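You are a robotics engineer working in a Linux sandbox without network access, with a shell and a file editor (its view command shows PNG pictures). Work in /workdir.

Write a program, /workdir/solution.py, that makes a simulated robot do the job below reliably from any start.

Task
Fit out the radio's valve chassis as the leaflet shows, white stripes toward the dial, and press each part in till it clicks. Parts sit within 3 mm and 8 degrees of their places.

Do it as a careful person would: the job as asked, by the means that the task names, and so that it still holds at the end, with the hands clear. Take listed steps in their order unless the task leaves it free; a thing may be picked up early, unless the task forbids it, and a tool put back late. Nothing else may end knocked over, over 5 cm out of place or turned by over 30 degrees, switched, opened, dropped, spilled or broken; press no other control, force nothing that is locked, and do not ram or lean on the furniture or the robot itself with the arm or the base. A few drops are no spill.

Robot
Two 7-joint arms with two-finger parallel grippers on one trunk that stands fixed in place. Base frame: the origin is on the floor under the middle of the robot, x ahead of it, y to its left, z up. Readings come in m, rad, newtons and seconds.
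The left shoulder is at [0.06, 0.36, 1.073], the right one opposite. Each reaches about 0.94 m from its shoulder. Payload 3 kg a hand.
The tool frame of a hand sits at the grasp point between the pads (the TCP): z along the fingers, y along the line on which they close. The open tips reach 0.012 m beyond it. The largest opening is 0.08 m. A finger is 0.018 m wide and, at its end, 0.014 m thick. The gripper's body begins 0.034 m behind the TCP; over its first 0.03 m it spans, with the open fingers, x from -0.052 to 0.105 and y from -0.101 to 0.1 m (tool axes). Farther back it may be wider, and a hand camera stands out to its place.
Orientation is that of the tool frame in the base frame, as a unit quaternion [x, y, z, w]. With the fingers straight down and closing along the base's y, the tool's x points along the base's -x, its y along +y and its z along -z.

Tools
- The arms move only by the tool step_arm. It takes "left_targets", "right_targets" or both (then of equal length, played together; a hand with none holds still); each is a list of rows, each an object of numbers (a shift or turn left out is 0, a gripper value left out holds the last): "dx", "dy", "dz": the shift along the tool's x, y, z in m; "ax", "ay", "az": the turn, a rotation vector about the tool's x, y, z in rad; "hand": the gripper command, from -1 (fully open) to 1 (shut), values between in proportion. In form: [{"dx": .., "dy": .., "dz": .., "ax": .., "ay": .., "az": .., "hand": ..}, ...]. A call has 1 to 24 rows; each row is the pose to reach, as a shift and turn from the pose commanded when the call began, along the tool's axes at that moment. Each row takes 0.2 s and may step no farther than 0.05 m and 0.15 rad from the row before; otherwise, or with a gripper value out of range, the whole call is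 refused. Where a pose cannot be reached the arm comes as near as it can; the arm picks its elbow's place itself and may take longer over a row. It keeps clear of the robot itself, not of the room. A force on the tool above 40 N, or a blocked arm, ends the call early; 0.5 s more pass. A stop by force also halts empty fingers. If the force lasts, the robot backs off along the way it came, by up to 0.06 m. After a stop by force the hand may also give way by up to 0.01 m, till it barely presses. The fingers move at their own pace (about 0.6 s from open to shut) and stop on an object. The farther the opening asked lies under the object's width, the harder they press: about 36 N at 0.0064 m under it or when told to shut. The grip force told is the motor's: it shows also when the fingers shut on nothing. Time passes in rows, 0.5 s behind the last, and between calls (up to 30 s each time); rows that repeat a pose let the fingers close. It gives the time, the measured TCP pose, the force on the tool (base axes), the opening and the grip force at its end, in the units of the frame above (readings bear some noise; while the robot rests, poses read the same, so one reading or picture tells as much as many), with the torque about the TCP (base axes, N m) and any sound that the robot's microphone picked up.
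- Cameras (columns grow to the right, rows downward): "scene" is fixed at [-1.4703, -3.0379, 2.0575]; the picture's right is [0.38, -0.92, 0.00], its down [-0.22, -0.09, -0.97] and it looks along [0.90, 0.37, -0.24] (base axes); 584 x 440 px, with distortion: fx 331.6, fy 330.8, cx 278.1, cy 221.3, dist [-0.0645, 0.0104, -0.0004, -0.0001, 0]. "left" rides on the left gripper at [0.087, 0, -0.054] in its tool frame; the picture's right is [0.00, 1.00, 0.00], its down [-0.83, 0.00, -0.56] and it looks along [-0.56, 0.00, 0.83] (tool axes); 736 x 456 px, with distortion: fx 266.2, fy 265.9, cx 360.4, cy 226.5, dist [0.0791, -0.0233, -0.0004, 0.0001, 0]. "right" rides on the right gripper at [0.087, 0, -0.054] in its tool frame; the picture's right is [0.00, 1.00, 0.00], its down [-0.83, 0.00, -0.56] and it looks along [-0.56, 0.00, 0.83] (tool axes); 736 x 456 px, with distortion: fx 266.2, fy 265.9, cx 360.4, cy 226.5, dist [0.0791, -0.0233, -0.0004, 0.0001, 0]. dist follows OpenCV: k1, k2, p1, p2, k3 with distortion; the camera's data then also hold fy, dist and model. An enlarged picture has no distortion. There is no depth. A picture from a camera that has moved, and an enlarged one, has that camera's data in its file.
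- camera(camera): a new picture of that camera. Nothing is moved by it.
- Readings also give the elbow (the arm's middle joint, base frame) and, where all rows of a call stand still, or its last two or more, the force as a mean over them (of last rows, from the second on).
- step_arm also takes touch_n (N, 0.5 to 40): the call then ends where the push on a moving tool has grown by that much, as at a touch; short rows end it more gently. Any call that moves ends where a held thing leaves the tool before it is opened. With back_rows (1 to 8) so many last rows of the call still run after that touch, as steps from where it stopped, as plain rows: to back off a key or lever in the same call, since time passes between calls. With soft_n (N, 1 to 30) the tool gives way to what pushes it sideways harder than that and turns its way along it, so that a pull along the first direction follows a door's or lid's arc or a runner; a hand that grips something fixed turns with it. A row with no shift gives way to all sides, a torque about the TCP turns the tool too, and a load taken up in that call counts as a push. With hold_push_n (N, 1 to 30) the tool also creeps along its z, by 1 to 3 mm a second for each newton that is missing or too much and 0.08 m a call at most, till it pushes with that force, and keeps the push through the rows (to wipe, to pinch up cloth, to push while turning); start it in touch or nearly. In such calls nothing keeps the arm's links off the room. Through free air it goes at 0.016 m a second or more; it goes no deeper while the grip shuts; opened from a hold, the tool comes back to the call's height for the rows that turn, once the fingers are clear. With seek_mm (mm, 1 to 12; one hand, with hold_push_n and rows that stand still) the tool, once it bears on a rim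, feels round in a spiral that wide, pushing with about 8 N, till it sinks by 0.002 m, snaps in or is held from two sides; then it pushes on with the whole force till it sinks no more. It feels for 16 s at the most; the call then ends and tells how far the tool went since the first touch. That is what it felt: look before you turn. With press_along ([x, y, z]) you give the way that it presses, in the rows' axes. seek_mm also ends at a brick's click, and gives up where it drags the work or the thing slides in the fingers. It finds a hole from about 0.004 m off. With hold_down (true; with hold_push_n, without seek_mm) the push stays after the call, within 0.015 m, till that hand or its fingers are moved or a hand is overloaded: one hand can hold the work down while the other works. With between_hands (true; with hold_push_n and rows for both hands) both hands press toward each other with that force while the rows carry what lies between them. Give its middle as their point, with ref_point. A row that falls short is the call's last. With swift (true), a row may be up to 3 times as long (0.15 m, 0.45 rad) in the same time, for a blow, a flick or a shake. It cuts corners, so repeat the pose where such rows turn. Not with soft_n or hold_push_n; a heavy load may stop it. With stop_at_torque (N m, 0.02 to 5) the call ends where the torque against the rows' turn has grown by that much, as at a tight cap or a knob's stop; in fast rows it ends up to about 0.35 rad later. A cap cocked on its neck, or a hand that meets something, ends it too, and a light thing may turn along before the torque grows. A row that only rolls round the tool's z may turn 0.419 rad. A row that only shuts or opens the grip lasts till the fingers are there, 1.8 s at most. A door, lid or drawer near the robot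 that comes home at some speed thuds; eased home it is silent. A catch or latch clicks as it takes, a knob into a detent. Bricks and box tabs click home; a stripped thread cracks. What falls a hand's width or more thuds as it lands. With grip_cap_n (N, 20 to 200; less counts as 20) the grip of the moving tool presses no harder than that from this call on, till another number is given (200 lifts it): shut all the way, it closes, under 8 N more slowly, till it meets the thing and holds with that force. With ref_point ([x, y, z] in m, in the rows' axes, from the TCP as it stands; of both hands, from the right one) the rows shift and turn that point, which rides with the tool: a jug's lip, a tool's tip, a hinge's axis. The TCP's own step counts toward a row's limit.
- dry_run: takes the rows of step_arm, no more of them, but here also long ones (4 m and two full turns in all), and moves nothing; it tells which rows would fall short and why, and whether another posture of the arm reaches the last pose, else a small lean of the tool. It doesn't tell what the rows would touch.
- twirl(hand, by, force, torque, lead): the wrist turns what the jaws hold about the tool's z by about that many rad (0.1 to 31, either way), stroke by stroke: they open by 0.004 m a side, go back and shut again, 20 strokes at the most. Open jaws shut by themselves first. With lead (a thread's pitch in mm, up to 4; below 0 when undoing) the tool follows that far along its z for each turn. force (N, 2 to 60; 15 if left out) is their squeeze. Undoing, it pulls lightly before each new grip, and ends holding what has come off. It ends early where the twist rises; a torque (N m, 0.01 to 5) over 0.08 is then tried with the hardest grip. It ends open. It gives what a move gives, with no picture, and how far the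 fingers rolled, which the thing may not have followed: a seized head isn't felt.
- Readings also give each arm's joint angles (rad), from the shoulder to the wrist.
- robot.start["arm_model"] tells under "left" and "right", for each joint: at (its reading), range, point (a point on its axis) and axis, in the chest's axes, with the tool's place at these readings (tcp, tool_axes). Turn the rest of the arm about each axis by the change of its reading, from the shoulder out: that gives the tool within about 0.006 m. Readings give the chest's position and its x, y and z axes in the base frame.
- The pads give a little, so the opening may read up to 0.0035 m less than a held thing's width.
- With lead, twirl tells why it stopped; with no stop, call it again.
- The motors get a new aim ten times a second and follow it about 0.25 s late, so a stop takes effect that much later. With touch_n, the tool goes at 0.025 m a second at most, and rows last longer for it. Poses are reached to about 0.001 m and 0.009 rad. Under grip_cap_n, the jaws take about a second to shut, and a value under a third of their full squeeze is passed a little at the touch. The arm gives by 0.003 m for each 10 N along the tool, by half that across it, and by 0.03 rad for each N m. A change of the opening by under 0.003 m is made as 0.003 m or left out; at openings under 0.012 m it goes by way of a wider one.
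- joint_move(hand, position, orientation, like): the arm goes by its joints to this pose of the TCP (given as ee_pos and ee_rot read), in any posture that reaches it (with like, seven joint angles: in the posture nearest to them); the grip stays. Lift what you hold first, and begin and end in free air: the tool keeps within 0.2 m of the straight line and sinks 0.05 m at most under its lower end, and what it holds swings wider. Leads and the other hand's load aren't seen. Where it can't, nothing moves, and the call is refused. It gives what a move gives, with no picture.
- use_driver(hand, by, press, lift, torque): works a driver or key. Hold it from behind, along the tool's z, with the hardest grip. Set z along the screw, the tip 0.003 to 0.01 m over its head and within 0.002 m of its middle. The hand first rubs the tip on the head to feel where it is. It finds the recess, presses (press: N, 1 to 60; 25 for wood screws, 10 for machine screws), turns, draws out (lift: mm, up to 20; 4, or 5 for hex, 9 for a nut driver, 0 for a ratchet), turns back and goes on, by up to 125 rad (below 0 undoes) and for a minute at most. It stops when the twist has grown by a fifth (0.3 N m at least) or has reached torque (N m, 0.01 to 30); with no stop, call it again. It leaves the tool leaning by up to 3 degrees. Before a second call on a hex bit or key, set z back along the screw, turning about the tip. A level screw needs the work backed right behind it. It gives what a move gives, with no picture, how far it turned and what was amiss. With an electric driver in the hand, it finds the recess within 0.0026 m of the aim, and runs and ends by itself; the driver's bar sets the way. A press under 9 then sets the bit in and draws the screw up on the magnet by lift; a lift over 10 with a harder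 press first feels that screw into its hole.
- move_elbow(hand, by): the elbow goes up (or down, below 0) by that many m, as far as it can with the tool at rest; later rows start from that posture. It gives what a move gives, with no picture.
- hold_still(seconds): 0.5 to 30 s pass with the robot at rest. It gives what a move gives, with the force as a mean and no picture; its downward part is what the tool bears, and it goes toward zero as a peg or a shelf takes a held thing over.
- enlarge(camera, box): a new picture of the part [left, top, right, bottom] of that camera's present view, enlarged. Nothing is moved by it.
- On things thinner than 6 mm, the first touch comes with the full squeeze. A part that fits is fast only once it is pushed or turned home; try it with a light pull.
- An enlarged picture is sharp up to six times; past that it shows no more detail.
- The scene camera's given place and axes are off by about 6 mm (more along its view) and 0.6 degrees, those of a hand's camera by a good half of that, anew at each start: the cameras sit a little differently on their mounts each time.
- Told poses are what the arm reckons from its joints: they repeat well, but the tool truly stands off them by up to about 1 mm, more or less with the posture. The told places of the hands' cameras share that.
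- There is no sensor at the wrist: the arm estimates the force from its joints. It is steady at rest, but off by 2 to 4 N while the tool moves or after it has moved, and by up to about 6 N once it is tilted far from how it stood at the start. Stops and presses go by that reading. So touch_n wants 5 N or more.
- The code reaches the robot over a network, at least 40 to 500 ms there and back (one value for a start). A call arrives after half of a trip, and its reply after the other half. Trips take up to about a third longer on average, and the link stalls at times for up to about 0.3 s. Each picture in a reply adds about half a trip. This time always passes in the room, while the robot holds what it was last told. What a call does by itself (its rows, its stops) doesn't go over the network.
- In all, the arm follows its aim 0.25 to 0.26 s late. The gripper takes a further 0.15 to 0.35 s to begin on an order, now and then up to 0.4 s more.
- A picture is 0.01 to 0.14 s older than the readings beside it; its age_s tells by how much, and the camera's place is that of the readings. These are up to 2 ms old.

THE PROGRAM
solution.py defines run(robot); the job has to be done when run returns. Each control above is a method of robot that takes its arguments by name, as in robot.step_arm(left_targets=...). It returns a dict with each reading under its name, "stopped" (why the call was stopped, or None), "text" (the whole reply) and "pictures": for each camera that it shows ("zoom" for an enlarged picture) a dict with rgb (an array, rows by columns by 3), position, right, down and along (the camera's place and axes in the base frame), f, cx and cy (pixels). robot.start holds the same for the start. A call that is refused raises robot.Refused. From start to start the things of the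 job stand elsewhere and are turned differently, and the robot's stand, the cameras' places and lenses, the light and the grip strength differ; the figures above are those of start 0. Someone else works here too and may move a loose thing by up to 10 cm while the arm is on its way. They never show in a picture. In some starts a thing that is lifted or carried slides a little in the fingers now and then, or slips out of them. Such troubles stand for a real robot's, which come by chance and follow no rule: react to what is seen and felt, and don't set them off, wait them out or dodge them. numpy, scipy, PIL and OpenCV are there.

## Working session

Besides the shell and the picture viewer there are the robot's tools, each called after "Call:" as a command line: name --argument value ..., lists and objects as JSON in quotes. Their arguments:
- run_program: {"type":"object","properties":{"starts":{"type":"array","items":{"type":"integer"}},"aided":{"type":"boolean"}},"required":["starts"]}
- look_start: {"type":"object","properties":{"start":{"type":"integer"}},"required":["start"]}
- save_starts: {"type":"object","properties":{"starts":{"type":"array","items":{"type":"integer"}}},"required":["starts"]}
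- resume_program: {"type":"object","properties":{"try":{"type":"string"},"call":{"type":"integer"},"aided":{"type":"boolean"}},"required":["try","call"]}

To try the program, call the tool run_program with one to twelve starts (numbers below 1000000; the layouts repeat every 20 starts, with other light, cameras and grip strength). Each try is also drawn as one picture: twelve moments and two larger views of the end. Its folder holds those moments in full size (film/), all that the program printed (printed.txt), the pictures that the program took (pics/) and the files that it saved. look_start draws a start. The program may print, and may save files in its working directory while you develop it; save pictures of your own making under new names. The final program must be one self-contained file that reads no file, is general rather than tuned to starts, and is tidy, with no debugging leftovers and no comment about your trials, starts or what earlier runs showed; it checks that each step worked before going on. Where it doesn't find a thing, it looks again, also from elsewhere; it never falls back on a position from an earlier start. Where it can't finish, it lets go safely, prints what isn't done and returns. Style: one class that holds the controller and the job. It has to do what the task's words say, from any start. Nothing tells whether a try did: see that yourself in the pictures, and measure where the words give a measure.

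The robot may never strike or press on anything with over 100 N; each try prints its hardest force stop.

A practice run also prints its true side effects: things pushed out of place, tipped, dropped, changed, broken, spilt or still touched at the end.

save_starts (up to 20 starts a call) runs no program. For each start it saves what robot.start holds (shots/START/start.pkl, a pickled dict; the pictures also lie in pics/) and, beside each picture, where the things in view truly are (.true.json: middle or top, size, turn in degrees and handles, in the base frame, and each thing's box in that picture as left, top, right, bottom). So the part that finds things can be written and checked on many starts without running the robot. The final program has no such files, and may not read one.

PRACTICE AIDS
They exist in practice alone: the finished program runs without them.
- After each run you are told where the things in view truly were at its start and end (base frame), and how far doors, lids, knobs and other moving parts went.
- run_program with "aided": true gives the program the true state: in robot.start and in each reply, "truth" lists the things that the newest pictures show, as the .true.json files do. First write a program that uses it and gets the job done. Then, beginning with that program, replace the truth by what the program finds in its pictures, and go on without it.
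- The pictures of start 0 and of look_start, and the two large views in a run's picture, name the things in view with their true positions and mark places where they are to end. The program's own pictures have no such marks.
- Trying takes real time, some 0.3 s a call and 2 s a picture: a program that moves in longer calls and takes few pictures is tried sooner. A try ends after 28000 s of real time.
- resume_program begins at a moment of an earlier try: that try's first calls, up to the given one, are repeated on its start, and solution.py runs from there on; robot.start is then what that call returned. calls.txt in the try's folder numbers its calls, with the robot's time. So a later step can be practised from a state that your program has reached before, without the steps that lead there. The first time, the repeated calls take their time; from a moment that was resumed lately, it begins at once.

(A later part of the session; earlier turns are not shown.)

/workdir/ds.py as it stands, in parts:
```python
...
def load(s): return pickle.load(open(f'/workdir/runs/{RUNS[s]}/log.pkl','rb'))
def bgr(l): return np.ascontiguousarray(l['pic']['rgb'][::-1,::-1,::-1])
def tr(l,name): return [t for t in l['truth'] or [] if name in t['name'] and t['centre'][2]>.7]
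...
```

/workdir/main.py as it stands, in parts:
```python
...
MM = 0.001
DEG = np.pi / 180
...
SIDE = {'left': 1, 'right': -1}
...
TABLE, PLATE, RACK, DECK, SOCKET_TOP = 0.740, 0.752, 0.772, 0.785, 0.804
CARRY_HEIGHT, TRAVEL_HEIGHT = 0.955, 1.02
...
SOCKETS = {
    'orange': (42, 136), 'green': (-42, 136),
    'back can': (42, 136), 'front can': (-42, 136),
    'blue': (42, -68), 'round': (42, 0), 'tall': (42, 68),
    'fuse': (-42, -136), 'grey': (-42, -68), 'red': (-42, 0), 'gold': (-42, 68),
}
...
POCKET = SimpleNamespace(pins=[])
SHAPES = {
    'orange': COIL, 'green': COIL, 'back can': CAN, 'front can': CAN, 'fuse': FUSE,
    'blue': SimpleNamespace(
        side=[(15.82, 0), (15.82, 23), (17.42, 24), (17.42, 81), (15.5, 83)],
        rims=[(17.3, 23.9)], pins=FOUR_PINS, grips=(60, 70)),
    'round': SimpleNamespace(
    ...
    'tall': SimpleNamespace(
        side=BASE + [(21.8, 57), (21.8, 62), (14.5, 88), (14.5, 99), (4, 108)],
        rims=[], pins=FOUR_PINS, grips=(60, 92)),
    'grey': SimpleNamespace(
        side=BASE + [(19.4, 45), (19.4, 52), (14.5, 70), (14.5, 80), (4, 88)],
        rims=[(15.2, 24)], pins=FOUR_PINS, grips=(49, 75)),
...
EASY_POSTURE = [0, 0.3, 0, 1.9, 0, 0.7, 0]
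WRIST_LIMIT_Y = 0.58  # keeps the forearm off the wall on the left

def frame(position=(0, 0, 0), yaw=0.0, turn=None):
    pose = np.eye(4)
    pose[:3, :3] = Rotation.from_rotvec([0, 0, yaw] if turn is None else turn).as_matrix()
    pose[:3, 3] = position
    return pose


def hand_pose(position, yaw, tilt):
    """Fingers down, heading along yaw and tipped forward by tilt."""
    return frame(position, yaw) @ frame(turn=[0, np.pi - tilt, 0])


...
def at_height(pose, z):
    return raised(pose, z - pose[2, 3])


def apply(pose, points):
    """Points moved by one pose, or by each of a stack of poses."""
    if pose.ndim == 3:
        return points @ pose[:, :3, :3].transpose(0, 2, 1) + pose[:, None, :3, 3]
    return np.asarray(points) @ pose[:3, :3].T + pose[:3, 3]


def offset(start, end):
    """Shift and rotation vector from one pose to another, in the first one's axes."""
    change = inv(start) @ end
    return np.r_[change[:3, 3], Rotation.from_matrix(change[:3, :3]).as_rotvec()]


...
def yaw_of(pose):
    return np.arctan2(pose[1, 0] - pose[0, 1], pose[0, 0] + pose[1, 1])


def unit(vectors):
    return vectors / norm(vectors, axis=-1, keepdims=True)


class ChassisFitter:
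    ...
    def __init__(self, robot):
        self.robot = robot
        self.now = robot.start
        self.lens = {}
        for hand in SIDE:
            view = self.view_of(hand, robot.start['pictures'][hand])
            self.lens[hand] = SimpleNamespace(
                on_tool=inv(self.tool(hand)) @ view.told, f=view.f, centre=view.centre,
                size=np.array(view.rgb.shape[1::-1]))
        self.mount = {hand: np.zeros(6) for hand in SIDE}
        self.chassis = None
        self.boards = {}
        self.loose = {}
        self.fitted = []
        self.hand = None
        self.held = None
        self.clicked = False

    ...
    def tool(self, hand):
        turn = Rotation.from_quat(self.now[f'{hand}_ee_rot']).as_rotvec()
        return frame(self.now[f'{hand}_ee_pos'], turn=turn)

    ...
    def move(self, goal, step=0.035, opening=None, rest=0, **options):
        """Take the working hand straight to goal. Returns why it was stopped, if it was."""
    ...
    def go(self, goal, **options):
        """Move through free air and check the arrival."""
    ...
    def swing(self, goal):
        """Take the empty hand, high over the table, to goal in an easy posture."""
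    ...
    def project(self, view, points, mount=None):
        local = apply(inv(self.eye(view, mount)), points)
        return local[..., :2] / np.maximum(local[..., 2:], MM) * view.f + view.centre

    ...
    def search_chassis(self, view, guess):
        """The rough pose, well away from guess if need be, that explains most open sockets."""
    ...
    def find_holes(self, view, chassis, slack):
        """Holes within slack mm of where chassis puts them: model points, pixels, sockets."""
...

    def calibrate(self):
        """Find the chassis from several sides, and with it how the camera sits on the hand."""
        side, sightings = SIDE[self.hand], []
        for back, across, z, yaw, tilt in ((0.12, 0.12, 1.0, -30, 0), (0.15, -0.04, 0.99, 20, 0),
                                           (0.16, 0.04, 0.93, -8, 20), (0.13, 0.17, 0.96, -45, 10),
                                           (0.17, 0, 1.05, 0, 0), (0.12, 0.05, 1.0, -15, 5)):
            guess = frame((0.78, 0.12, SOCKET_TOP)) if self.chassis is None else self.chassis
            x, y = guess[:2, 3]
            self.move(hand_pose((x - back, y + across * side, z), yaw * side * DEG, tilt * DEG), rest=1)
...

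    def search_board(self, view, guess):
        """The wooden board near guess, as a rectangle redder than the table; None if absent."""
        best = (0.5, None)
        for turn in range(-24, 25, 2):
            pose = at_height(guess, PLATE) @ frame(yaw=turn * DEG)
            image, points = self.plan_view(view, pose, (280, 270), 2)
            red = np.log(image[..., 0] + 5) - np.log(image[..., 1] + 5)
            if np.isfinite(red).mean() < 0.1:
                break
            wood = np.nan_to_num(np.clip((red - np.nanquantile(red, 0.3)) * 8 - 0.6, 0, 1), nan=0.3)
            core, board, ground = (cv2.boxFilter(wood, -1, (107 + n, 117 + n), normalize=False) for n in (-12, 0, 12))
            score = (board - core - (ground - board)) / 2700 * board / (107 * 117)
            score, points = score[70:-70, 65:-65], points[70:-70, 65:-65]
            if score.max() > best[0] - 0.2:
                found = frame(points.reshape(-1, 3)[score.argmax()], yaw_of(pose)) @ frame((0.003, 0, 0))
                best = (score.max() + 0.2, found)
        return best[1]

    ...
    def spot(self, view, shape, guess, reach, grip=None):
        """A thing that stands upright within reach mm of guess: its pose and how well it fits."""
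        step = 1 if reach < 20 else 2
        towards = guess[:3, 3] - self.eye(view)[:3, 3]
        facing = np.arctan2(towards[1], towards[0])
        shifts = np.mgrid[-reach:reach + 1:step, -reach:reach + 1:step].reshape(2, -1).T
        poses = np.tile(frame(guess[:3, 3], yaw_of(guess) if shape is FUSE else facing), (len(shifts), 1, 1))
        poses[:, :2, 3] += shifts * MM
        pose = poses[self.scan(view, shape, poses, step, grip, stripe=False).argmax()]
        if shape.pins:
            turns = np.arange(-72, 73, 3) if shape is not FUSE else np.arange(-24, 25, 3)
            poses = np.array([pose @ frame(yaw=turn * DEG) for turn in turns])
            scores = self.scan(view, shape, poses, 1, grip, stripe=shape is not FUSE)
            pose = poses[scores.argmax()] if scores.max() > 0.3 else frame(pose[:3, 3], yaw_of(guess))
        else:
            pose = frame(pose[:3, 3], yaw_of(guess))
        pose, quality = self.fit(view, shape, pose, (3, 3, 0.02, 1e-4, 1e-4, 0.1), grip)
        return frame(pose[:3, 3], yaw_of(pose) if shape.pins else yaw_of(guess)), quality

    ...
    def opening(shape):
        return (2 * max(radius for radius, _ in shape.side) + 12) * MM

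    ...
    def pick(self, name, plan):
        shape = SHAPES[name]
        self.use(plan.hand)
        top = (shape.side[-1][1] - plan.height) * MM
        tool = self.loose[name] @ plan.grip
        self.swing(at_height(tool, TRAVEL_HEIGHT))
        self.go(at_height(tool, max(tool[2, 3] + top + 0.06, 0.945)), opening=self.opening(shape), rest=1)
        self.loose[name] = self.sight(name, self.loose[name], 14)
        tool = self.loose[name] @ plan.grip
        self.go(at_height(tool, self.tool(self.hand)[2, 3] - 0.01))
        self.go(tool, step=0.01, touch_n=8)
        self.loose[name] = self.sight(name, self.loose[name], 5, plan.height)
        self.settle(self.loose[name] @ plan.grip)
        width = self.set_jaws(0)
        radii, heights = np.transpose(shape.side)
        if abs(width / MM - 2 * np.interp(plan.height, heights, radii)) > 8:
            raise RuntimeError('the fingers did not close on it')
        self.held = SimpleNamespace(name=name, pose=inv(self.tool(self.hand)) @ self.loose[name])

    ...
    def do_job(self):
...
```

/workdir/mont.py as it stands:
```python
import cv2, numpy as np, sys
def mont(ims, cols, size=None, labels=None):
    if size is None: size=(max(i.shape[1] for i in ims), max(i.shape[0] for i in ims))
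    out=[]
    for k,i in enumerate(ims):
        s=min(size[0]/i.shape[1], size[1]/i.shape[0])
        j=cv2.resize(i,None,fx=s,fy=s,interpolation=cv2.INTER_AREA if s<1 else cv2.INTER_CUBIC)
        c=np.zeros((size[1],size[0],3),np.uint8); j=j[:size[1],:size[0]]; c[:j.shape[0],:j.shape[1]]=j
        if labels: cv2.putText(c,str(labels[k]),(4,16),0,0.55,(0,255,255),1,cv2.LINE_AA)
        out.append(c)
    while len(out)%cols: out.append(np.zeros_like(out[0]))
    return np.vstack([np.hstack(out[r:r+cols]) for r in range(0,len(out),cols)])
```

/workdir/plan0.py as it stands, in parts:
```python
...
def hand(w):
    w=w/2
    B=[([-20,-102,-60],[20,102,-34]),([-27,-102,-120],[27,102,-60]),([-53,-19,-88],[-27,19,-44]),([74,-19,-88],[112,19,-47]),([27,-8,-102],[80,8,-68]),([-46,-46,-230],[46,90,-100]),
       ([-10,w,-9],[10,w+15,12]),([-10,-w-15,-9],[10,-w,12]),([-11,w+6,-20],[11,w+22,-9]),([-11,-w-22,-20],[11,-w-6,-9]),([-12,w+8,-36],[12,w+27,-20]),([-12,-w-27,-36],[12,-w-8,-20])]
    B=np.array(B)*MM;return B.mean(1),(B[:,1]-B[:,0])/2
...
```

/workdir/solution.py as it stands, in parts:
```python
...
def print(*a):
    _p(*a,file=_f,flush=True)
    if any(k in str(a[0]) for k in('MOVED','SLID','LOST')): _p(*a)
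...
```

```bash
cd /workdir && python - <<'E'
s=open('main.py').read()
def rep(a,b):
    global s
    assert s.count(a)==1,(s.count(a),a);s=s.replace(a,b)
rep("""(17.42, 81), (15.5, 83)],
        rims=[(17.3, 23.9)]""","""(17.42, 82), (15.75, 86.7)],
        rims=[(17.3, 23.9), (15.75, 86.7)]""")
rep("(14.5, 99), (4, 108)","(14.5, 101), (4, 108)")
rep("(14.5, 80), (4, 88)","(14.5, 81), (4, 88)")
a=s.index("    def calibrate(");b=s.index("    def search_board")
s=s[:a]+'''    def adjust(self, sightings):
        """Chassis and camera mount that agree best with the holes seen; None if none do."""
        def misses(x):
            chassis = frame((x[0], x[1], SOCKET_TOP), x[2])
            errors = [(self.project(view, apply(chassis, model), x[3:]) - pixels) * 500 / view.f
                      for view, model, pixels in sightings]
            return np.r_[np.vstack(errors).ravel(), x[3:] * 60]

        start = np.r_[self.chassis[:2, 3], yaw_of(self.chassis), self.mount[self.hand]]
        result = least_squares(misses, start, loss='soft_l1', f_scale=0.3, x_scale=MM)
        if np.quantile(abs(result.fun), 0.9) > 1.2 or abs(result.x[3:]).max() > 0.03:
            return None
        return frame((*result.x[:2], SOCKET_TOP), result.x[2]), result.x[3:]

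    def calibrate(self):
        """Find the chassis from several sides, and with it how the camera sits on the hand."""
        side, sightings = SIDE[self.hand], []
        for back, across, z, yaw, tilt in CALIBRATION_VIEWS:
            x, y = self.chassis[:2, 3]
            self.move(hand_pose((x - back, y + across * side, z), yaw * side * DEG, tilt * DEG), rest=1)
            view = self.look(apply(self.chassis, [(0, 0.15, 0), (0, -0.15, 0)]), 0.06 if sightings else 0.1)
            guess = self.chassis if sightings else self.search_chassis(view, self.chassis)
            model, pixels, _ = self.find_holes(view, guess, 7)
            if len(model) < 22:
                continue
            self.chassis = guess
            result = self.adjust(sightings + [(view, model, pixels)])
            if result:
                self.chassis, self.mount[self.hand] = result
                sightings.append((view, model, pixels))
            if len(sightings) == 4:
                return
        raise RuntimeError('the chassis is not seen')

'''+s[b:]
rep("""WRIST_LIMIT_Y =""","""# Views of the chassis: back and across from its middle, height, yaw and tilt in degrees.
CALIBRATION_VIEWS = [(0.12, 0.1, 1.02, -25, 0), (0.15, -0.04, 0.99, 20, 0), (0.16, 0.04, 0.93, -8, 20),
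                     (0.13, 0.17, 0.96, -45, 10), (0.17, 0, 1.05, 0, 0), (0.12, 0.05, 1.0, -15, 5)]
WRIST_LIMIT_Y =""")
rep("        self.chassis = None\n","        self.chassis = frame((0.78, 0.12, SOCKET_TOP))\n")
rep("""        pose, quality = self.fit(view, shape, pose, (3, 3, 0.02, 1e-4, 1e-4, 0.1), grip)
""","""        fits = [self.fit(view, shape, start, (2, 2, 0.02, 1e-4, 1e-4, 0.05), grip) for start in (guess, pose)]
        pose, quality = max(fits, key=lambda found: found[1])
""")
rep("""        self.swing(at_height(tool, TRAVEL_HEIGHT))
        self.go(at_height(tool, max(tool[2, 3] + top + 0.06, 0.945)), opening=self.opening(shape), rest=1)
""","""        behind = frame(unit(tool[:3, 0] * [1, 1, 0]) * 0.04) @ tool
        self.swing(at_height(behind, TRAVEL_HEIGHT))
        self.go(at_height(behind, max(tool[2, 3] + top + 0.06, 0.95)), opening=self.opening(shape), rest=1)
""")
rep("""self.tool(self.hand)[2, 3] - 0.01))""","""self.tool(self.hand)[2, 3]))""")
open('main.py','w').write(s)
E
cat > devfoot.py <<'E'


# ======== DEV ========
import pickle, sys, time, traceback
np.set_printoptions(precision=1, suppress=True, linewidth=200)
_f = open('dev.txt', 'w')
def L(*a): print(*a, file=_f, flush=True)
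KEY={'gold':'gold radio','red':'red radio','grey':'grey radio','tall':'tall clear','round':'round clear','green':'green coil','orange':'orange coil','blue':'blue capacitor','fuse':'white fuse','back can':'screening can','front can':'screening can'}
def d6(A,B): return offset(B,A)/[MM,MM,MM,DEG,DEG,DEG]
def ps(T): return f'[{T[0,3]*1000:.1f} {T[1,3]*1000:.1f} {T[2,3]*1000:.1f} y{yaw_of(T)/DEG:.1f}]'
class Dev(ChassisFitter):
    log=[];truth=None;name=None
    def look(s,points,margin):
        o=s.robot.enlarge;r={}
        class W:
            def enlarge(_,**k): r.update(o(**k));return r
        rb=s.robot;s.robot=W()
        try: v=super().look(points,margin)
        finally: s.robot=rb
        s.truth=r.get('truth');s.idx=len(s.log)
        s.log.append(dict(tag=sys._getframe(1).f_code.co_name+' '+str(s.name),h=s.hand,pic=r['pictures']['zoom'],truth=s.truth,tool=s.tool(s.hand),mount=dict(s.mount),chassis=s.chassis,boards=dict(s.boards),loose=dict(s.loose),fitted=list(s.fitted),held=s.held and (s.held.name,s.held.pose)))
        return v
    def err(s,name,T):
        ts=[t for t in s.truth or [] if KEY[name] in t['name']]
        if not ts: return ''
        t=min(ts,key=lambda t:norm(np.array(t['centre'][:2])-T[:2,3]));H=t['foot_top_z'][1]-t['foot_top_z'][0];pin=.016*bool(SHAPES[name].pins)
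        c=apply(T,[0,0,H/2-pin])
        return f"err{(c-t['centre'])*1000} yaw{(yaw_of(T)/DEG-t['yaw']-90+180)%360-180:.0f} tilt{t['tilt']}"
    def call(s,control,**k):
        st=super().call(control,**k)
        for l in s.now['text'].split('\n'):
            if 'heard' in l or 'leant' in l or ('stopped' in l and 'as much as was asked' not in l) or ':' not in l: L('   >',l[:150],'t',s.now['time'])
        return st
    def calibrate(s):
        super().calibrate();L('cal',s.hand,s.mount[s.hand]*1000,ps(s.chassis),'n',s.idx)
    def survey_board(s,b):
        super().survey_board(b);L('board',b,ps(s.boards[b]),'#',s.idx)
    def route(s,name):
        s.name=name;t=time.time();p,(k,T)=super().route(name)
        L(name,p.hand,k,'h',p.height,'yaw %.0f tilt %.0f'%(yaw_of(p.grip@frame(turn=[0,np.pi,0]))/DEG,np.degrees(np.arccos(-p.grip[2,2]))),'merit %.1f'%p.merit,'cpu %.0f'%(time.time()-t),'t',s.now['time']);return p,(k,T)
    def spot(s,view,shape,guess,reach,grip=None):
        T,q=super().spot(view,shape,guess,reach,grip)
        L('  spot#%d'%s.idx,'pocket' if shape is POCKET else '',d6(T,guess)[[0,1,5]],'q%.2f'%q,'' if shape is POCKET else s.err(s.name,T));return T,q
    def fit(s,*a,**k):
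        r=super().fit(*a,**k);s.qs=getattr(s,'qs',[])[-3:]+[r[1]];return r
    def measure_held(s,view):
        a=s.held.pose;ok=super().measure_held(view)
        L('  held#%d'%s.idx,d6(s.held.pose,a),'q%.2f'%max(s.qs),s.err(s.name,s.tool(s.hand)@s.held.pose),'w',s.now[s.hand+'_width']);return ok
    def fit_chassis(s,view,guess,socket=None):
        C=super().fit_chassis(view,guess,socket);S=frame(np.r_[SOCKETS[socket or 'red'],0]*MM)
        L('  chassis',None if C is None else d6(C@S,guess@S)[[0,1,2,5]]);return C
    def push(s,target,force):
        g=super().push(target,force);L('  push',force,'gap %.1f'%(g*1000),s.now[s.hand+'_ft_force']);return g
    def survey(s):
        super().survey()
        s.swing(hand_pose((.66,.13,1.08),0,35*DEG));s.look([1.04,.13,.88],.16)
def run(robot):
    d=Dev(robot)
    try: d.do_job()
    except Exception: print(traceback.format_exc())
    pickle.dump(d.log,open('log.pkl','wb'))
E
cat > mkdev.sh <<'E'
cd /workdir; cat main.py devfoot.py > solution.py; python -m py_compile solution.py
E
sh mkdev.sh
```

```text
(no output)
```

Call:
run_program --starts '[14]' --aided true

```text
start 14: the program ran to its end; ended at 593 s after 349 calls; force stops 0; side effects: none; picture: runs/013_start14/film.png
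truly, at the start (base frame, m): valve chassis middle [0.793, 0.116, 0.79], turned -88.0 degrees; gold radio valve middle [0.714, 0.383, 0.805], turned -105.0 degrees; red radio valve middle [0.692, 0.513, 0.8], turned -60.0 degrees; grey radio valve middle [0.703, 0.448, 0.808], turned -70.0 degrees; tall clear radio valve middle [0.764, 0.525, 0.818], turned -50.0 degrees; round clear radio valve middle [0.775, 0.46, 0.806], turned -95.0 degrees; green coil middle [0.696, -0.287, 0.797], turned -56.0 degrees; orange coil middle [0.676, -0.156, 0.797], turned -101.0 degrees; blue capacitor middle [0.748, -0.145, 0.806], turned -66.0 degrees; white fuse plug middle [0.686, -0.221, 0.78], turned -81.0 degrees; screening can middle [0.825, -0.159, 0.798], turned -81.0 degrees; screening can middle [0.837, -0.238, 0.798], turned -81.0 degrees; coil board middle [0.758, -0.21, 0.756], turned -81.0 degrees; valve board middle [0.775, 0.46, 0.756], turned -80.0 degrees
truly, at the end (base frame, m): valve chassis middle [0.793, 0.116, 0.79], turned -88.0 degrees; gold radio valve middle [0.714, 0.383, 0.805], turned -105.0 degrees; red radio valve middle [0.692, 0.513, 0.8], turned -60.0 degrees; grey radio valve middle [0.703, 0.448, 0.808], turned -70.0 degrees; tall clear radio valve middle [0.838, 0.186, 0.85], turned -87.0 degrees; round clear radio valve middle [0.841, 0.118, 0.838], turned -88.0 degrees; orange coil middle [0.836, 0.254, 0.829], turned -88.0 degrees; blue capacitor middle [0.844, 0.05, 0.838], turned -88.0 degrees; white fuse plug middle [0.715, -0.211, 0.78], turned -99.0 degrees; screening can middle [0.836, 0.254, 0.831], turned -89.0 degrees; screening can middle [0.752, 0.251, 0.831], turned -89.0 degrees; valve board middle [0.775, 0.46, 0.756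], turned -80.0 degrees; coil board middle [0.758, -0.21, 0.756], turned -81.0 degrees
fuse: it slipped out of the fingers
fuse: it is not found
fuse: it is not found
fuse: it is not found
fuse: it is not where it was expected
Not fitted: fuse, grey, red, gold
```

```bash
cd /workdir; awk '/^fuse/{f++} {if(f<1 && NR<42 || f==1 && n++<22) print}' runs/013_start14/dev.txt | sed 's/  */ /g'; python - <<'E'
from ds import *
L=pickle.load(open('runs/013_start14/log.pkl','rb'))
k=[i for i,l in enumerate(L) if 'fuse' in l['tag']]
print(k,tr(L[k[-1]],'fuse'))
cv2.imwrite('v/a.png',mont([bgr(L[i]) for i in k[:5]+k[-1:]],3,(600,370),[L[i]['tag'] for i in k[:5]+k[-1:]]))
E
```

```text
cal right [-5.1 0.9 1.5 7.3 3.6 6.8] [799.3 116.4 804.0 y2.1] n 3
board coils [756.9 -209.2 752.0 y10.0] # 4
cal left [-1.3 0.6 4.4 4.4 1.5 2.7] [799.4 116.6 804.0 y2.3] n 8
board valves [776.0 460.6 752.0 y10.0] # 9
orange left seat h 48 yaw 0 tilt 30 merit 17.0 cpu 0 t 41.9
 spot#11 [ 2. 0.8 -0.8] q0.90 err[-0.4 -0.5 0. ] yaw0 tilt0
 spot#12 [ 0.7 0.1 -0.2] q0.91 err[ 0.3 -0.5 0. ] yaw0 tilt0
 held#13 [-0.1 -0.5 0.2 -0.1 0.1 0.1] q0.91 err[ 0.4 -0.6 -0.1] yaw0 tilt0 w 0.029
 chassis [ 0.3 -0.4 -0. 0. ]
 push 6 gap 1.7 [-0.2, -1.5, 0.5]
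 > heard: snap t 78.5
 push 22 gap 0.2 [-0.1, -1.4, 2.2]
 spot#14 [0.2 0.4 0.3] q0.89 err[ 0.4 0.2 -0. ] yaw1 tilt0
green right pocket h 48 yaw 0 tilt 30 merit 17.0 cpu 0 t 83.6
 spot#15 [-0.2 1.2 -1. ] q0.93 err[-0.4 1. -0. ] yaw-0 tilt0
 spot#16 [ 0.1 -0.9 -0.1] q0.89 err[ 0.1 0.3 -0. ] yaw-0 tilt0
 held#17 [ 0.7 0. 0.1 0.2 0.3 -0.4] q0.91 err[ 1.3 -0.5 0.3] yaw-1 tilt0 w 0.029
 spot#17 pocket [2.7 1.6 0. ] q0.65 
 held#18 [ 0.1 0. -0.4 -0. 0.2 -0.1] q0.92 err[ 1.5 -0.5 -0.1] yaw-0 tilt0 w 0.029
 spot#18 pocket [-0.5 -0. 0. ] q0.68 
 push 6 gap -0.3 [2.1, 2.0, 0.4]
 spot#19 [ 0.5 -0.1 -0.2] q0.80 err[ 1.4 -1. 0. ] yaw-0 tilt0
green left seat h 48 yaw 0 tilt 30 merit 17.0 cpu 0 t 125.6
 spot#20 [-0.5 0. 0.8] q0.92 err[ 0.8 -0.8 0. ] yaw1 tilt0
 spot#21 [-0.1 0.1 0. ] q0.87 err[ 0.7 -0.7 -0. ] yaw1 tilt0
 held#22 [-0.1 -0. 0.4 -0. -0.3 -0.1] q0.88 err[ 0.7 0.2 -0.2] yaw0 tilt0 w 0.029
 chassis [-0. 0.4 0. -0. ]
 push 6 gap 1.6 [-0.9, -1.3, 1.4]
 > heard: snap t 165.3
 push 22 gap 0.6 [-3.6, -0.3, 0.9]
 spot#23 [ 0.2 -0.1 0.2] q0.90 err[ 0.5 -0.2 0. ] yaw0 tilt0
back can right pocket h 78 yaw -50 tilt 20 merit 13.6 cpu 0 t 170.2
 spot#24 [ 1.8 -2.6 -0. ] q0.79 err[-0. -0.2 0. ] yaw1 tilt0
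 spot#25 [ 0.1 -0.4 -0. ] q0.81 err[ 0.1 -0.6 0. ] yaw1 tilt0
 held#26 [ 0.8 -0.5 -0.6 -1.3 -1. 0. ] q0.80 err[ 0.1 -0.1 -0.9] yaw1 tilt0 w 0.0536
 spot#26 pocket [1.5 1. 0. ] q0.56 
 push 6 gap -0.0 [2.9, 1.5, 0.4]
 spot#27 [-0.1 0.2 0. ] q0.75 err[ 0.1 -1. 0. ] yaw1 tilt0
back can left seat h 78 yaw -30 tilt 30 merit 16.4 cpu 0 t 214.0
 spot#28 [0.5 0.2 0. ] q0.69 err[ 0.6 -0.9 0. ] yaw1 tilt0
 spot#29 [-0.4 0.3 0. ] q0.77 err[ 0.3 -0.6 0. ] yaw1 tilt0
fuse right seat h 23 yaw 0 tilt 30 merit 16.8 cpu 0 t 480.0
 spot#56 [ 1.1 0.5 -0.9] q0.80 err[-0.1 -0.2 -0. ] yaw0 tilt0
 spot#57 [ 1.6 -0.2 -0. ] q0.88 err[ 1.6 -0.1 0. ] yaw0 tilt0
 > stopped in row 3 (right hand): the held thing left the tool; the commanded pose is now the measured one t 502.1
 chassis [-0.7 -0.2 0.1 0.1]
board coils [756.9 -209.2 752.0 y10.0] # 59
 spot#60 [ 1.4 7.4 -17.8] q0.50 err[-27.2 -2.6 -16. ] yaw0 tilt90
 spot#60 [ 3.2 -0.6 -1. ] q0.44 err[ 50.7 189.4 16. ] yaw10 tilt90
 spot#60 [ 2.2 -0.7 -8.2] q0.47 err[-27.8 -11.2 -16. ] yaw11 tilt90
 spot#61 [ 0.2 -1.3 -0.5] q0.43 err[-27. -11.4 -16. ] yaw18 tilt90
 spot#61 [ 9.1 -3.6 0.4] q0.51 err[ 56.7 186.6 16. ] yaw12 tilt90
 spot#61 [ 2.6 -8.2 -5.4] q0.41 err[-26.1 -18.5 -16. ] yaw14 tilt90
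 spot#62 [ 1.3 4.4 -11.9] q0.53 err[-26.9 -5.6 -16. ] yaw6 tilt90
 spot#62 [ 3.5 -0.2 -0.6] q0.42 err[ 50.9 189.8 16. ] yaw11 tilt90
 spot#62 [ 4.1 3.9 -5.5] q0.53 err[-26.7 -6.3 -16. ] yaw14 tilt90
 chassis [-0.2 0. -0.1 -0. ]
board coils [756.9 -209.2 752.0 y10.0] # 64
 spot#65 [ -0.1 2.7 -18.1] q0.52 err[-28. -7.5 -16. ] yaw-0 tilt90
 spot#65 [ 8.3 -1. -0. ] q0.41 err[ 55.5 189.2 16. ] yaw11 tilt90
 spot#65 [ 2.6 3. -19.7] q0.53 err[-28. -7.4 -16. ] yaw-1 tilt90
 spot#66 [-7.1 4.3 -3.6] q0.42 err[-35.1 -7. -16. ] yaw14 tilt90
 spot#66 [ 9. -3.5 1. ] q0.47 err[ 56.3 186.8 16. ] yaw12 tilt90
[56, 57, 58, 59, 60, 61, 62, 63, 64, 65, 66, 67, 68, 69, 70, 71, 72, 73, 74, 75, 76, 77] [{'name': 'white fuse plug', 'centre': [0.715, -0.211, 0.78], 'size': [0.034, 0.016, 0.048], 'yaw': -99.0, 'tilt': 90, 'foot_top_z': [0.772, 0.788]}]
```

View /workdir/v/a.png

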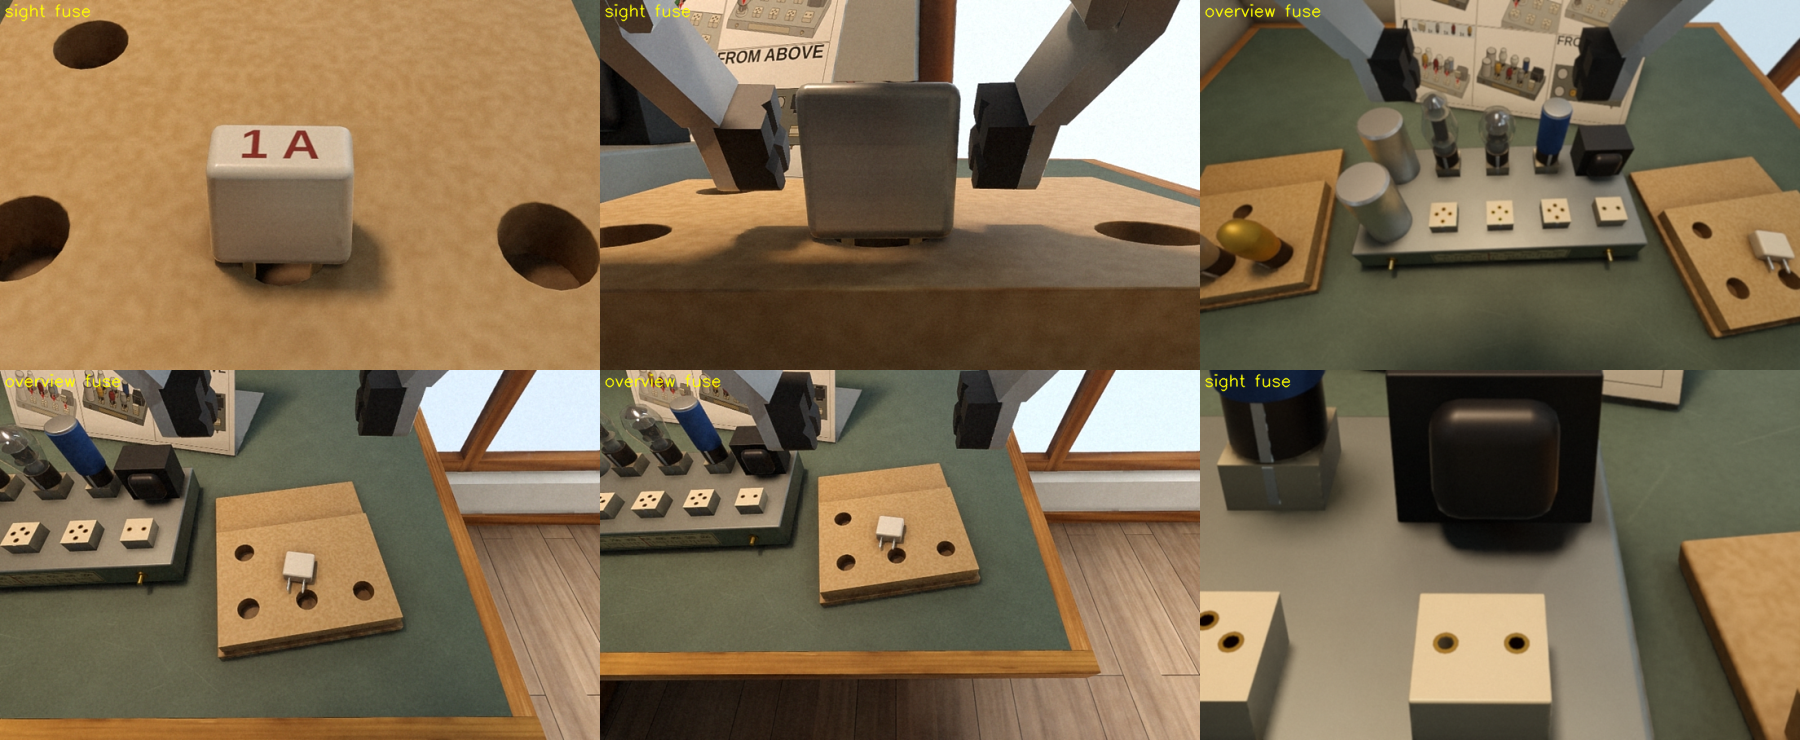

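```bash
cd /workdir && ls && wc -l main.py devfoot.py && sed -n 1,330p main.py
```

```text
__pycache__
aided1.py
ba.py
ba2.py
devfoot.py
ds.py
lib0.py
main.py
meas.py
mkdev.sh
mont.py
mounts.pkl
pics
plan0.py
runs
shots
show.sh
solution.py
start0
t1.py
t2.py
t3.py
t4.py
t5.py
t6.py
tr.py
v
vis.py
  953 main.py
   61 devfoot.py
 1014 total
"""Fit out the radio's valve chassis as its leaflet shows.

All things are found with the hand cameras. The socket holes give the chassis and
calibrate the cameras; parts are found by fitting their outlines to edges. Above its
socket a part is measured again as it sits in the fingers, in one picture with the holes.

Poses are 4x4 matrices in metres. The measures of things are listed in millimetres, in
frames with x away from the robot, y to its left and z up; a part's frame lies under
its base, with the stripe toward -x.
"""
from itertools import product
from types import SimpleNamespace

import cv2
import numpy as np
from numpy.linalg import inv, norm
from scipy.optimize import least_squares
from scipy.spatial.transform import Rotation

MM = 0.001
DEG = np.pi / 180
UP = np.array([0.0, 0.0, 1.0])
SIDE = {'left': 1, 'right': -1}

# Heights above the floor.
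TABLE, PLATE, RACK, DECK, SOCKET_TOP = 0.740, 0.752, 0.772, 0.785, 0.804
CARRY_HEIGHT, TRAVEL_HEIGHT = 0.955, 1.02

# The leaflet: the parts in the order of its steps, with their sockets on the chassis.
SOCKETS = {
    'orange': (42, 136), 'green': (-42, 136),
    'back can': (42, 136), 'front can': (-42, 136),
    'blue': (42, -68), 'round': (42, 0), 'tall': (42, 68),
    'fuse': (-42, -136), 'grey': (-42, -68), 'red': (-42, 0), 'gold': (-42, 68),
}
# Each part's place on its board: board, x, y, turn in degrees.
STORES = {
    'orange': ('coils', -73, 66, -20), 'green': ('coils', -73, -66, 25),
    'back can': ('coils', 74, 40, 0), 'front can': ('coils', 74, -40, 0),
    'blue': ('coils', 0, 66, 15), 'fuse': ('coils', -73, 0, 0),
    'round': ('valves', 0, 0, -15), 'tall': ('valves', 0, 66, 30),
    'grey': ('valves', -73, 0, 10), 'red': ('valves', -73, 66, 20),
    'gold': ('valves', -73, -66, -25),
}

# Shapes: (radius, height) along the side, rims that show as edges, pins, grip heights.
PIN_LENGTH, PIN_RADIUS, POCKET_RADIUS = 16, 1.46, 11.5
FOUR_PINS = [(-9.75, 0), (0, 8), (0, -8), (6.5, 0)]
BASE = [(15.82, 0), (15.82, 23.5), (15.1, 24)]
COIL = SimpleNamespace(
    side=BASE + [(14.5, 24.1), (14.5, 27), (15.65, 27.1), (15.65, 61), (14.5, 61.1), (14.5, 66)],
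    rims=[(13.8, 66)], pins=FOUR_PINS, grips=(48, 53))
CAN = SimpleNamespace(
    side=[(26.22, 0), (26.22, 89), (24.1, 92)],
    rims=[(26.22, 0), (26.22, 89), (24.1, 92)], pins=[], grips=(70, 78))
FUSE = SimpleNamespace(
    side=[(16.9, 0), (16.9, 32)], half=np.array([8, 16.9, 16]), rounding=2.8,
    pins=[(0, 8.5), (0, -8.5)], grips=(20, 23))
POCKET = SimpleNamespace(pins=[])
SHAPES = {
    'orange': COIL, 'green': COIL, 'back can': CAN, 'front can': CAN, 'fuse': FUSE,
    'blue': SimpleNamespace(
        side=[(15.82, 0), (15.82, 23), (17.42, 24), (17.42, 82), (15.75, 86.7)],
        rims=[(17.3, 23.9), (15.75, 86.7)], pins=FOUR_PINS, grips=(60, 70)),
    'round': SimpleNamespace(
        side=BASE + [(20.5, 46), (22.7, 60), (19.8, 72), (12, 81), (4, 84)],
        rims=[], pins=FOUR_PINS, grips=(60,)),
    'tall': SimpleNamespace(
        side=BASE + [(21.8, 57), (21.8, 62), (14.5, 88), (14.5, 101), (4, 108)],
        rims=[], pins=FOUR_PINS, grips=(60, 92)),
    'grey': SimpleNamespace(
        side=BASE + [(19.4, 45), (19.4, 52), (14.5, 70), (14.5, 81), (4, 88)],
        rims=[(15.2, 24)], pins=FOUR_PINS, grips=(49, 75)),
    'red': SimpleNamespace(
        side=BASE + [(16.8, 37), (16.8, 52), (12.1, 66), (4, 72)],
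        rims=[(15.2, 24)], pins=FOUR_PINS, grips=(45, 49)),
    'gold': SimpleNamespace(
        side=BASE + [(17.9, 41), (17.9, 60), (13.2, 74), (4, 82)],
        rims=[(15.2, 24)], pins=FOUR_PINS, grips=(51, 56)),
}

# Boxes round the gripper in the tool frame, and round one finger from its pad outward.
PALM_BOXES = [((-20, -102, -60), (20, 102, -34)), ((-27, -102, -120), (27, 102, -60)),
              ((-53, -19, -88), (-27, 19, -44)), ((74, -19, -88), (112, 19, -47)),
              ((27, -8, -102), (80, 8, -68)), ((-46, -46, -230), (46, 90, -100))]
FINGER_BOXES = [((-10, 0, -9), (10, 15, 12)), ((-11, 6, -20), (11, 22, -9)),
                ((-12, 8, -36), (12, 27, -20))]
EASY_POSTURE = [0, 0.3, 0, 1.9, 0, 0.7, 0]
# Views of the chassis: back and across from its middle, height, yaw and tilt in degrees.
CALIBRATION_VIEWS = [(0.12, 0.1, 1.02, -25, 0), (0.15, -0.04, 0.99, 20, 0), (0.16, 0.04, 0.93, -8, 20),
                     (0.13, 0.17, 0.96, -45, 10), (0.17, 0, 1.05, 0, 0), (0.12, 0.05, 1.0, -15, 5)]
WRIST_LIMIT_Y = 0.58  # keeps the forearm off the wall on the left


def frame(position=(0, 0, 0), yaw=0.0, turn=None):
    pose = np.eye(4)
    pose[:3, :3] = Rotation.from_rotvec([0, 0, yaw] if turn is None else turn).as_matrix()
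    pose[:3, 3] = position
    return pose


def hand_pose(position, yaw, tilt):
    """Fingers down, heading along yaw and tipped forward by tilt."""
    return frame(position, yaw) @ frame(turn=[0, np.pi - tilt, 0])


def raised(pose, by):
    return frame(UP * by) @ pose


def at_height(pose, z):
    return raised(pose, z - pose[2, 3])


def apply(pose, points):
    """Points moved by one pose, or by each of a stack of poses."""
    if pose.ndim == 3:
        return points @ pose[:, :3, :3].transpose(0, 2, 1) + pose[:, None, :3, 3]
    return np.asarray(points) @ pose[:3, :3].T + pose[:3, 3]


def offset(start, end):
    """Shift and rotation vector from one pose to another, in the first one's axes."""
    change = inv(start) @ end
    return np.r_[change[:3, 3], Rotation.from_matrix(change[:3, :3]).as_rotvec()]


def near(first, second, distance, angle):
    change = offset(first, second)
    return norm(change[:3]) < distance and norm(change[3:]) < angle


def yaw_of(pose):
    return np.arctan2(pose[1, 0] - pose[0, 1], pose[0, 0] + pose[1, 1])


def unit(vectors):
    return vectors / norm(vectors, axis=-1, keepdims=True)


class ChassisFitter:
    """Controller and job. A step that goes wrong raises RuntimeError and is tried anew."""

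    def __init__(self, robot):
        self.robot = robot
        self.now = robot.start
        self.lens = {}
        for hand in SIDE:
            view = self.view_of(hand, robot.start['pictures'][hand])
            self.lens[hand] = SimpleNamespace(
                on_tool=inv(self.tool(hand)) @ view.told, f=view.f, centre=view.centre,
                size=np.array(view.rgb.shape[1::-1]))
        self.mount = {hand: np.zeros(6) for hand in SIDE}
        self.chassis = frame((0.78, 0.12, SOCKET_TOP))
        self.boards = {}
        self.loose = {}
        self.fitted = []
        self.hand = None
        self.held = None
        self.clicked = False

    # ---- Moving

    def tool(self, hand):
        turn = Rotation.from_quat(self.now[f'{hand}_ee_rot']).as_rotvec()
        return frame(self.now[f'{hand}_ee_pos'], turn=turn)

    def call(self, control, **arguments):
        self.now = getattr(self.robot, control)(**arguments)
        self.clicked |= 'heard: snap' in self.now['text']
        return self.now['stopped']

    def move(self, goal, step=0.035, opening=None, rest=0, **options):
        """Take the working hand straight to goal. Returns why it was stopped, if it was."""
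        for _ in range(8):
            way = offset(self.tool(self.hand), goal)
            count = int(max(norm(way[:3]) / step, norm(way[3:]) / 0.12)) + 1
            taken = min(count, 24 - rest)
            rows = [dict(zip(('dx', 'dy', 'dz', 'ax', 'ay', 'az'), map(float, way * i / count)))
                    for i in [*range(1, taken + 1), *[taken] * rest]]
            if opening is not None:
                rows = [dict(row, hand=float(1 - opening / 0.04)) for row in rows]
            stopped = self.call('step_arm', **{f'{self.hand}_targets': rows}, **options)
            if stopped or taken == count:
                break
        return stopped

    def go(self, goal, **options):
        """Move through free air and check the arrival."""
        for _ in range(2):
            stopped = self.move(goal, **options)
            self.check_grip()
            if near(self.tool(self.hand), goal, 0.006, 0.05):
                return
        raise RuntimeError(f'the hand did not get there ({stopped or "out of reach"})')

    def settle(self, goal):
        for _ in range(3):
            self.move(goal, step=0.012, rest=1)
            if near(self.tool(self.hand), goal, 0.0004, 0.005):
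                break

    def set_jaws(self, opening):
        self.move(self.tool(self.hand), opening=opening, rest=4)
        return self.now[f'{self.hand}_width']

    def rise(self):
        pose = self.tool(self.hand)
        if pose[2, 3] < TRAVEL_HEIGHT - 0.005:
            self.move(at_height(pose, TRAVEL_HEIGHT))

    def swing(self, goal):
        """Take the empty hand, high over the table, to goal in an easy posture."""
        self.rise()
        try:
            self.call('joint_move', hand=self.hand, position=goal[:3, 3].tolist(), like=EASY_POSTURE,
                      orientation=Rotation.from_matrix(goal[:3, :3]).as_quat().tolist())
        except self.robot.Refused:
            self.move(goal)

    def park(self):
        if self.hand:
            self.swing(hand_pose((0.5, 0.4 * SIDE[self.hand], 1.05), 0, 0))
        self.hand = None

    def use(self, hand):
        """One hand works at a time; the other waits at its own side."""
        if hand != self.hand:
            self.park()
            self.hand = hand

    # ---- Pictures

    @staticmethod
    def view_of(hand, picture):
        axes = np.c_[picture['right'], picture['down'], picture['along']]
        return SimpleNamespace(
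            hand=hand, told=frame(picture['position'], turn=Rotation.from_matrix(axes).as_rotvec()),
            f=picture['f'], centre=np.array([picture['cx'], picture['cy']]),
            rgb=np.asarray(picture['rgb'], np.float32), blurred={})

    def look(self, points, margin):
        """An enlarged picture of the points, with margin metres to spare round them."""
        lens = self.lens[self.hand]
        local = apply(inv(self.tool(self.hand) @ lens.on_tool), np.atleast_2d(points))
        depth = np.maximum(local[:, 2:], 0.03)
        pixels, spare = local[:, :2] / depth * lens.f + lens.centre, margin / depth * lens.f
        low = np.clip((pixels - spare).min(0), 0, lens.size)
        high = np.clip((pixels + spare).max(0), 0, lens.size)
        half = np.clip(((high - low) / lens.size).max(), 0.2, 0.99) * lens.size / 2
        middle = np.clip((low + high) / 2, half, lens.size - half)
        box = [int(value) for value in np.r_[middle - half, middle + half]]
        reply = self.robot.enlarge(camera=self.hand, box=box)
        return self.view_of(self.hand, reply['pictures']['zoom'])

    def eye(self, view, mount=None):
        mount = self.mount[view.hand] if mount is None else mount
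        return view.told @ frame(mount[:3], turn=mount[3:])

    def project(self, view, points, mount=None):
        local = apply(inv(self.eye(view, mount)), points)
        return local[..., :2] / np.maximum(local[..., 2:], MM) * view.f + view.centre

    def sample(self, view, points, blur=0.8):
        """Colours at a two-dimensional array of points; NaN outside the picture."""
        blur = round(blur, 1)
        if blur not in view.blurred:
            view.blurred[blur] = cv2.GaussianBlur(view.rgb, (0, 0), blur)
        pixels = np.clip(self.project(view, points), -9, 9999).astype(np.float32)
        return cv2.remap(view.blurred[blur], pixels, None, cv2.INTER_LINEAR, borderValue=(np.nan,) * 3)

    def plan_view(self, view, pose, half, step):
        """The picture as seen from above on the plane of pose, and each pixel's point."""
        x, y = (np.arange(-extent, extent + step / 2, step) for extent in half)
        points = apply(pose, np.stack(np.meshgrid(x, y, [0], indexing='ij'), -1)[:, :, 0] * MM)
        return self.sample(view, points), points

    # ---- Finding the chassis and the boards

    def open_sockets(self):
        return [name for name in SOCKETS if name not in self.fitted and SHAPES[name].pins]

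    def hole_maps(self, view, pose, half, scale):
        """How well a socket hole fits at each spot: a disc darker or yellower than its ground."""
        image, points = self.plan_view(view, pose, half, 1 / scale)
        seen, image = np.isfinite(image[..., 0]), np.nan_to_num(image)
        lack = np.log(cv2.medianBlur(image.astype(np.uint8), 14 * scale + 1) + 6.0) - np.log(image + 6)
        hole = np.clip(np.maximum(lack[..., 2], 1.5 * (lack[..., 2] - lack[..., 0])) * 5 - 0.6, 0, 1) * seen
        radius = np.hypot(*np.mgrid[-5 * scale:5 * scale + 1, -5 * scale:5 * scale + 1]) / scale
        disc, halo = radius < 2.8, abs(radius - 4.2) < 0.5
        return cv2.filter2D(hole, -1, disc / disc.sum() - halo / halo.sum()), hole, points

    def search_chassis(self, view, guess):
        """The rough pose, well away from guess if need be, that explains most open sockets."""
        best = (-np.inf, guess)
        for turn in range(-24, 25, 3):
            pose = guess @ frame(yaw=turn * DEG)
            match, _, points = self.hole_maps(view, pose, (190, 285), 1)
            total = -norm(points - guess[:3, 3], axis=-1)
            for name in self.open_sockets():
                pins = np.round(np.add(SHAPES[name].pins, SOCKETS[name])).astype(int)
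                socket = np.min([np.roll(match, -pin, (0, 1)) for pin in pins], 0)
                total += (cv2.dilate(socket, np.ones((7, 7))) + 0.2 * socket) * (len(pins) / 4) ** 2
            total, points = total[60:-60, 155:-155], points[60:-60, 155:-155]
            if total.max() > best[0]:
                best = (total.max(), frame(points.reshape(-1, 3)[total.argmax()], yaw_of(pose)))
        return best[1]

    def find_holes(self, view, chassis, slack):
        """Holes within slack mm of where chassis puts them: model points, pixels, sockets."""
        found, scale, half = [], 4, 24
        patch = np.hypot(*np.mgrid[-17:18, -17:18]) < 17
        for name in self.open_sockets():
            socket = np.r_[SOCKETS[name], 0] * MM
            match, hole, points = self.hole_maps(view, chassis @ frame(socket), (half, half), scale)
            spots, n = np.round(np.add(SHAPES[name].pins, half) * scale).astype(int), slack * scale
            total = sum(match[i - n:i + n + 1, j - n:j + n + 1] for i, j in spots)
            spots += np.array(np.unravel_index(total.argmax(), total.shape)) - n
            for pin, (i, j) in zip(SHAPES[name].pins, spots):
                if match[i - 2:i + 3, j - 2:j + 3].max() > 0.6:
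                    window = np.s_[i - 17:i + 18, j - 17:j + 18]
                    weight = (hole[window] * patch)[..., None]
                    middle = (points[window] * weight).sum((0, 1)) / weight.sum()
                    found.append((socket + np.r_[pin, 0] * MM, self.project(view, middle), name))
        return [np.array(column) for column in zip(*found)] or [np.zeros((0, 3)), np.zeros((0, 2)), np.array([])]

    def fit_chassis(self, view, guess, socket=None):
        """The chassis by the holes in view, most exact at socket; None if they do not fit."""
        model, pixels, owners = self.find_holes(view, guess, 8)
        if len(model) < min(4, len(SHAPES[socket].pins) or 4 if socket else 4):
```

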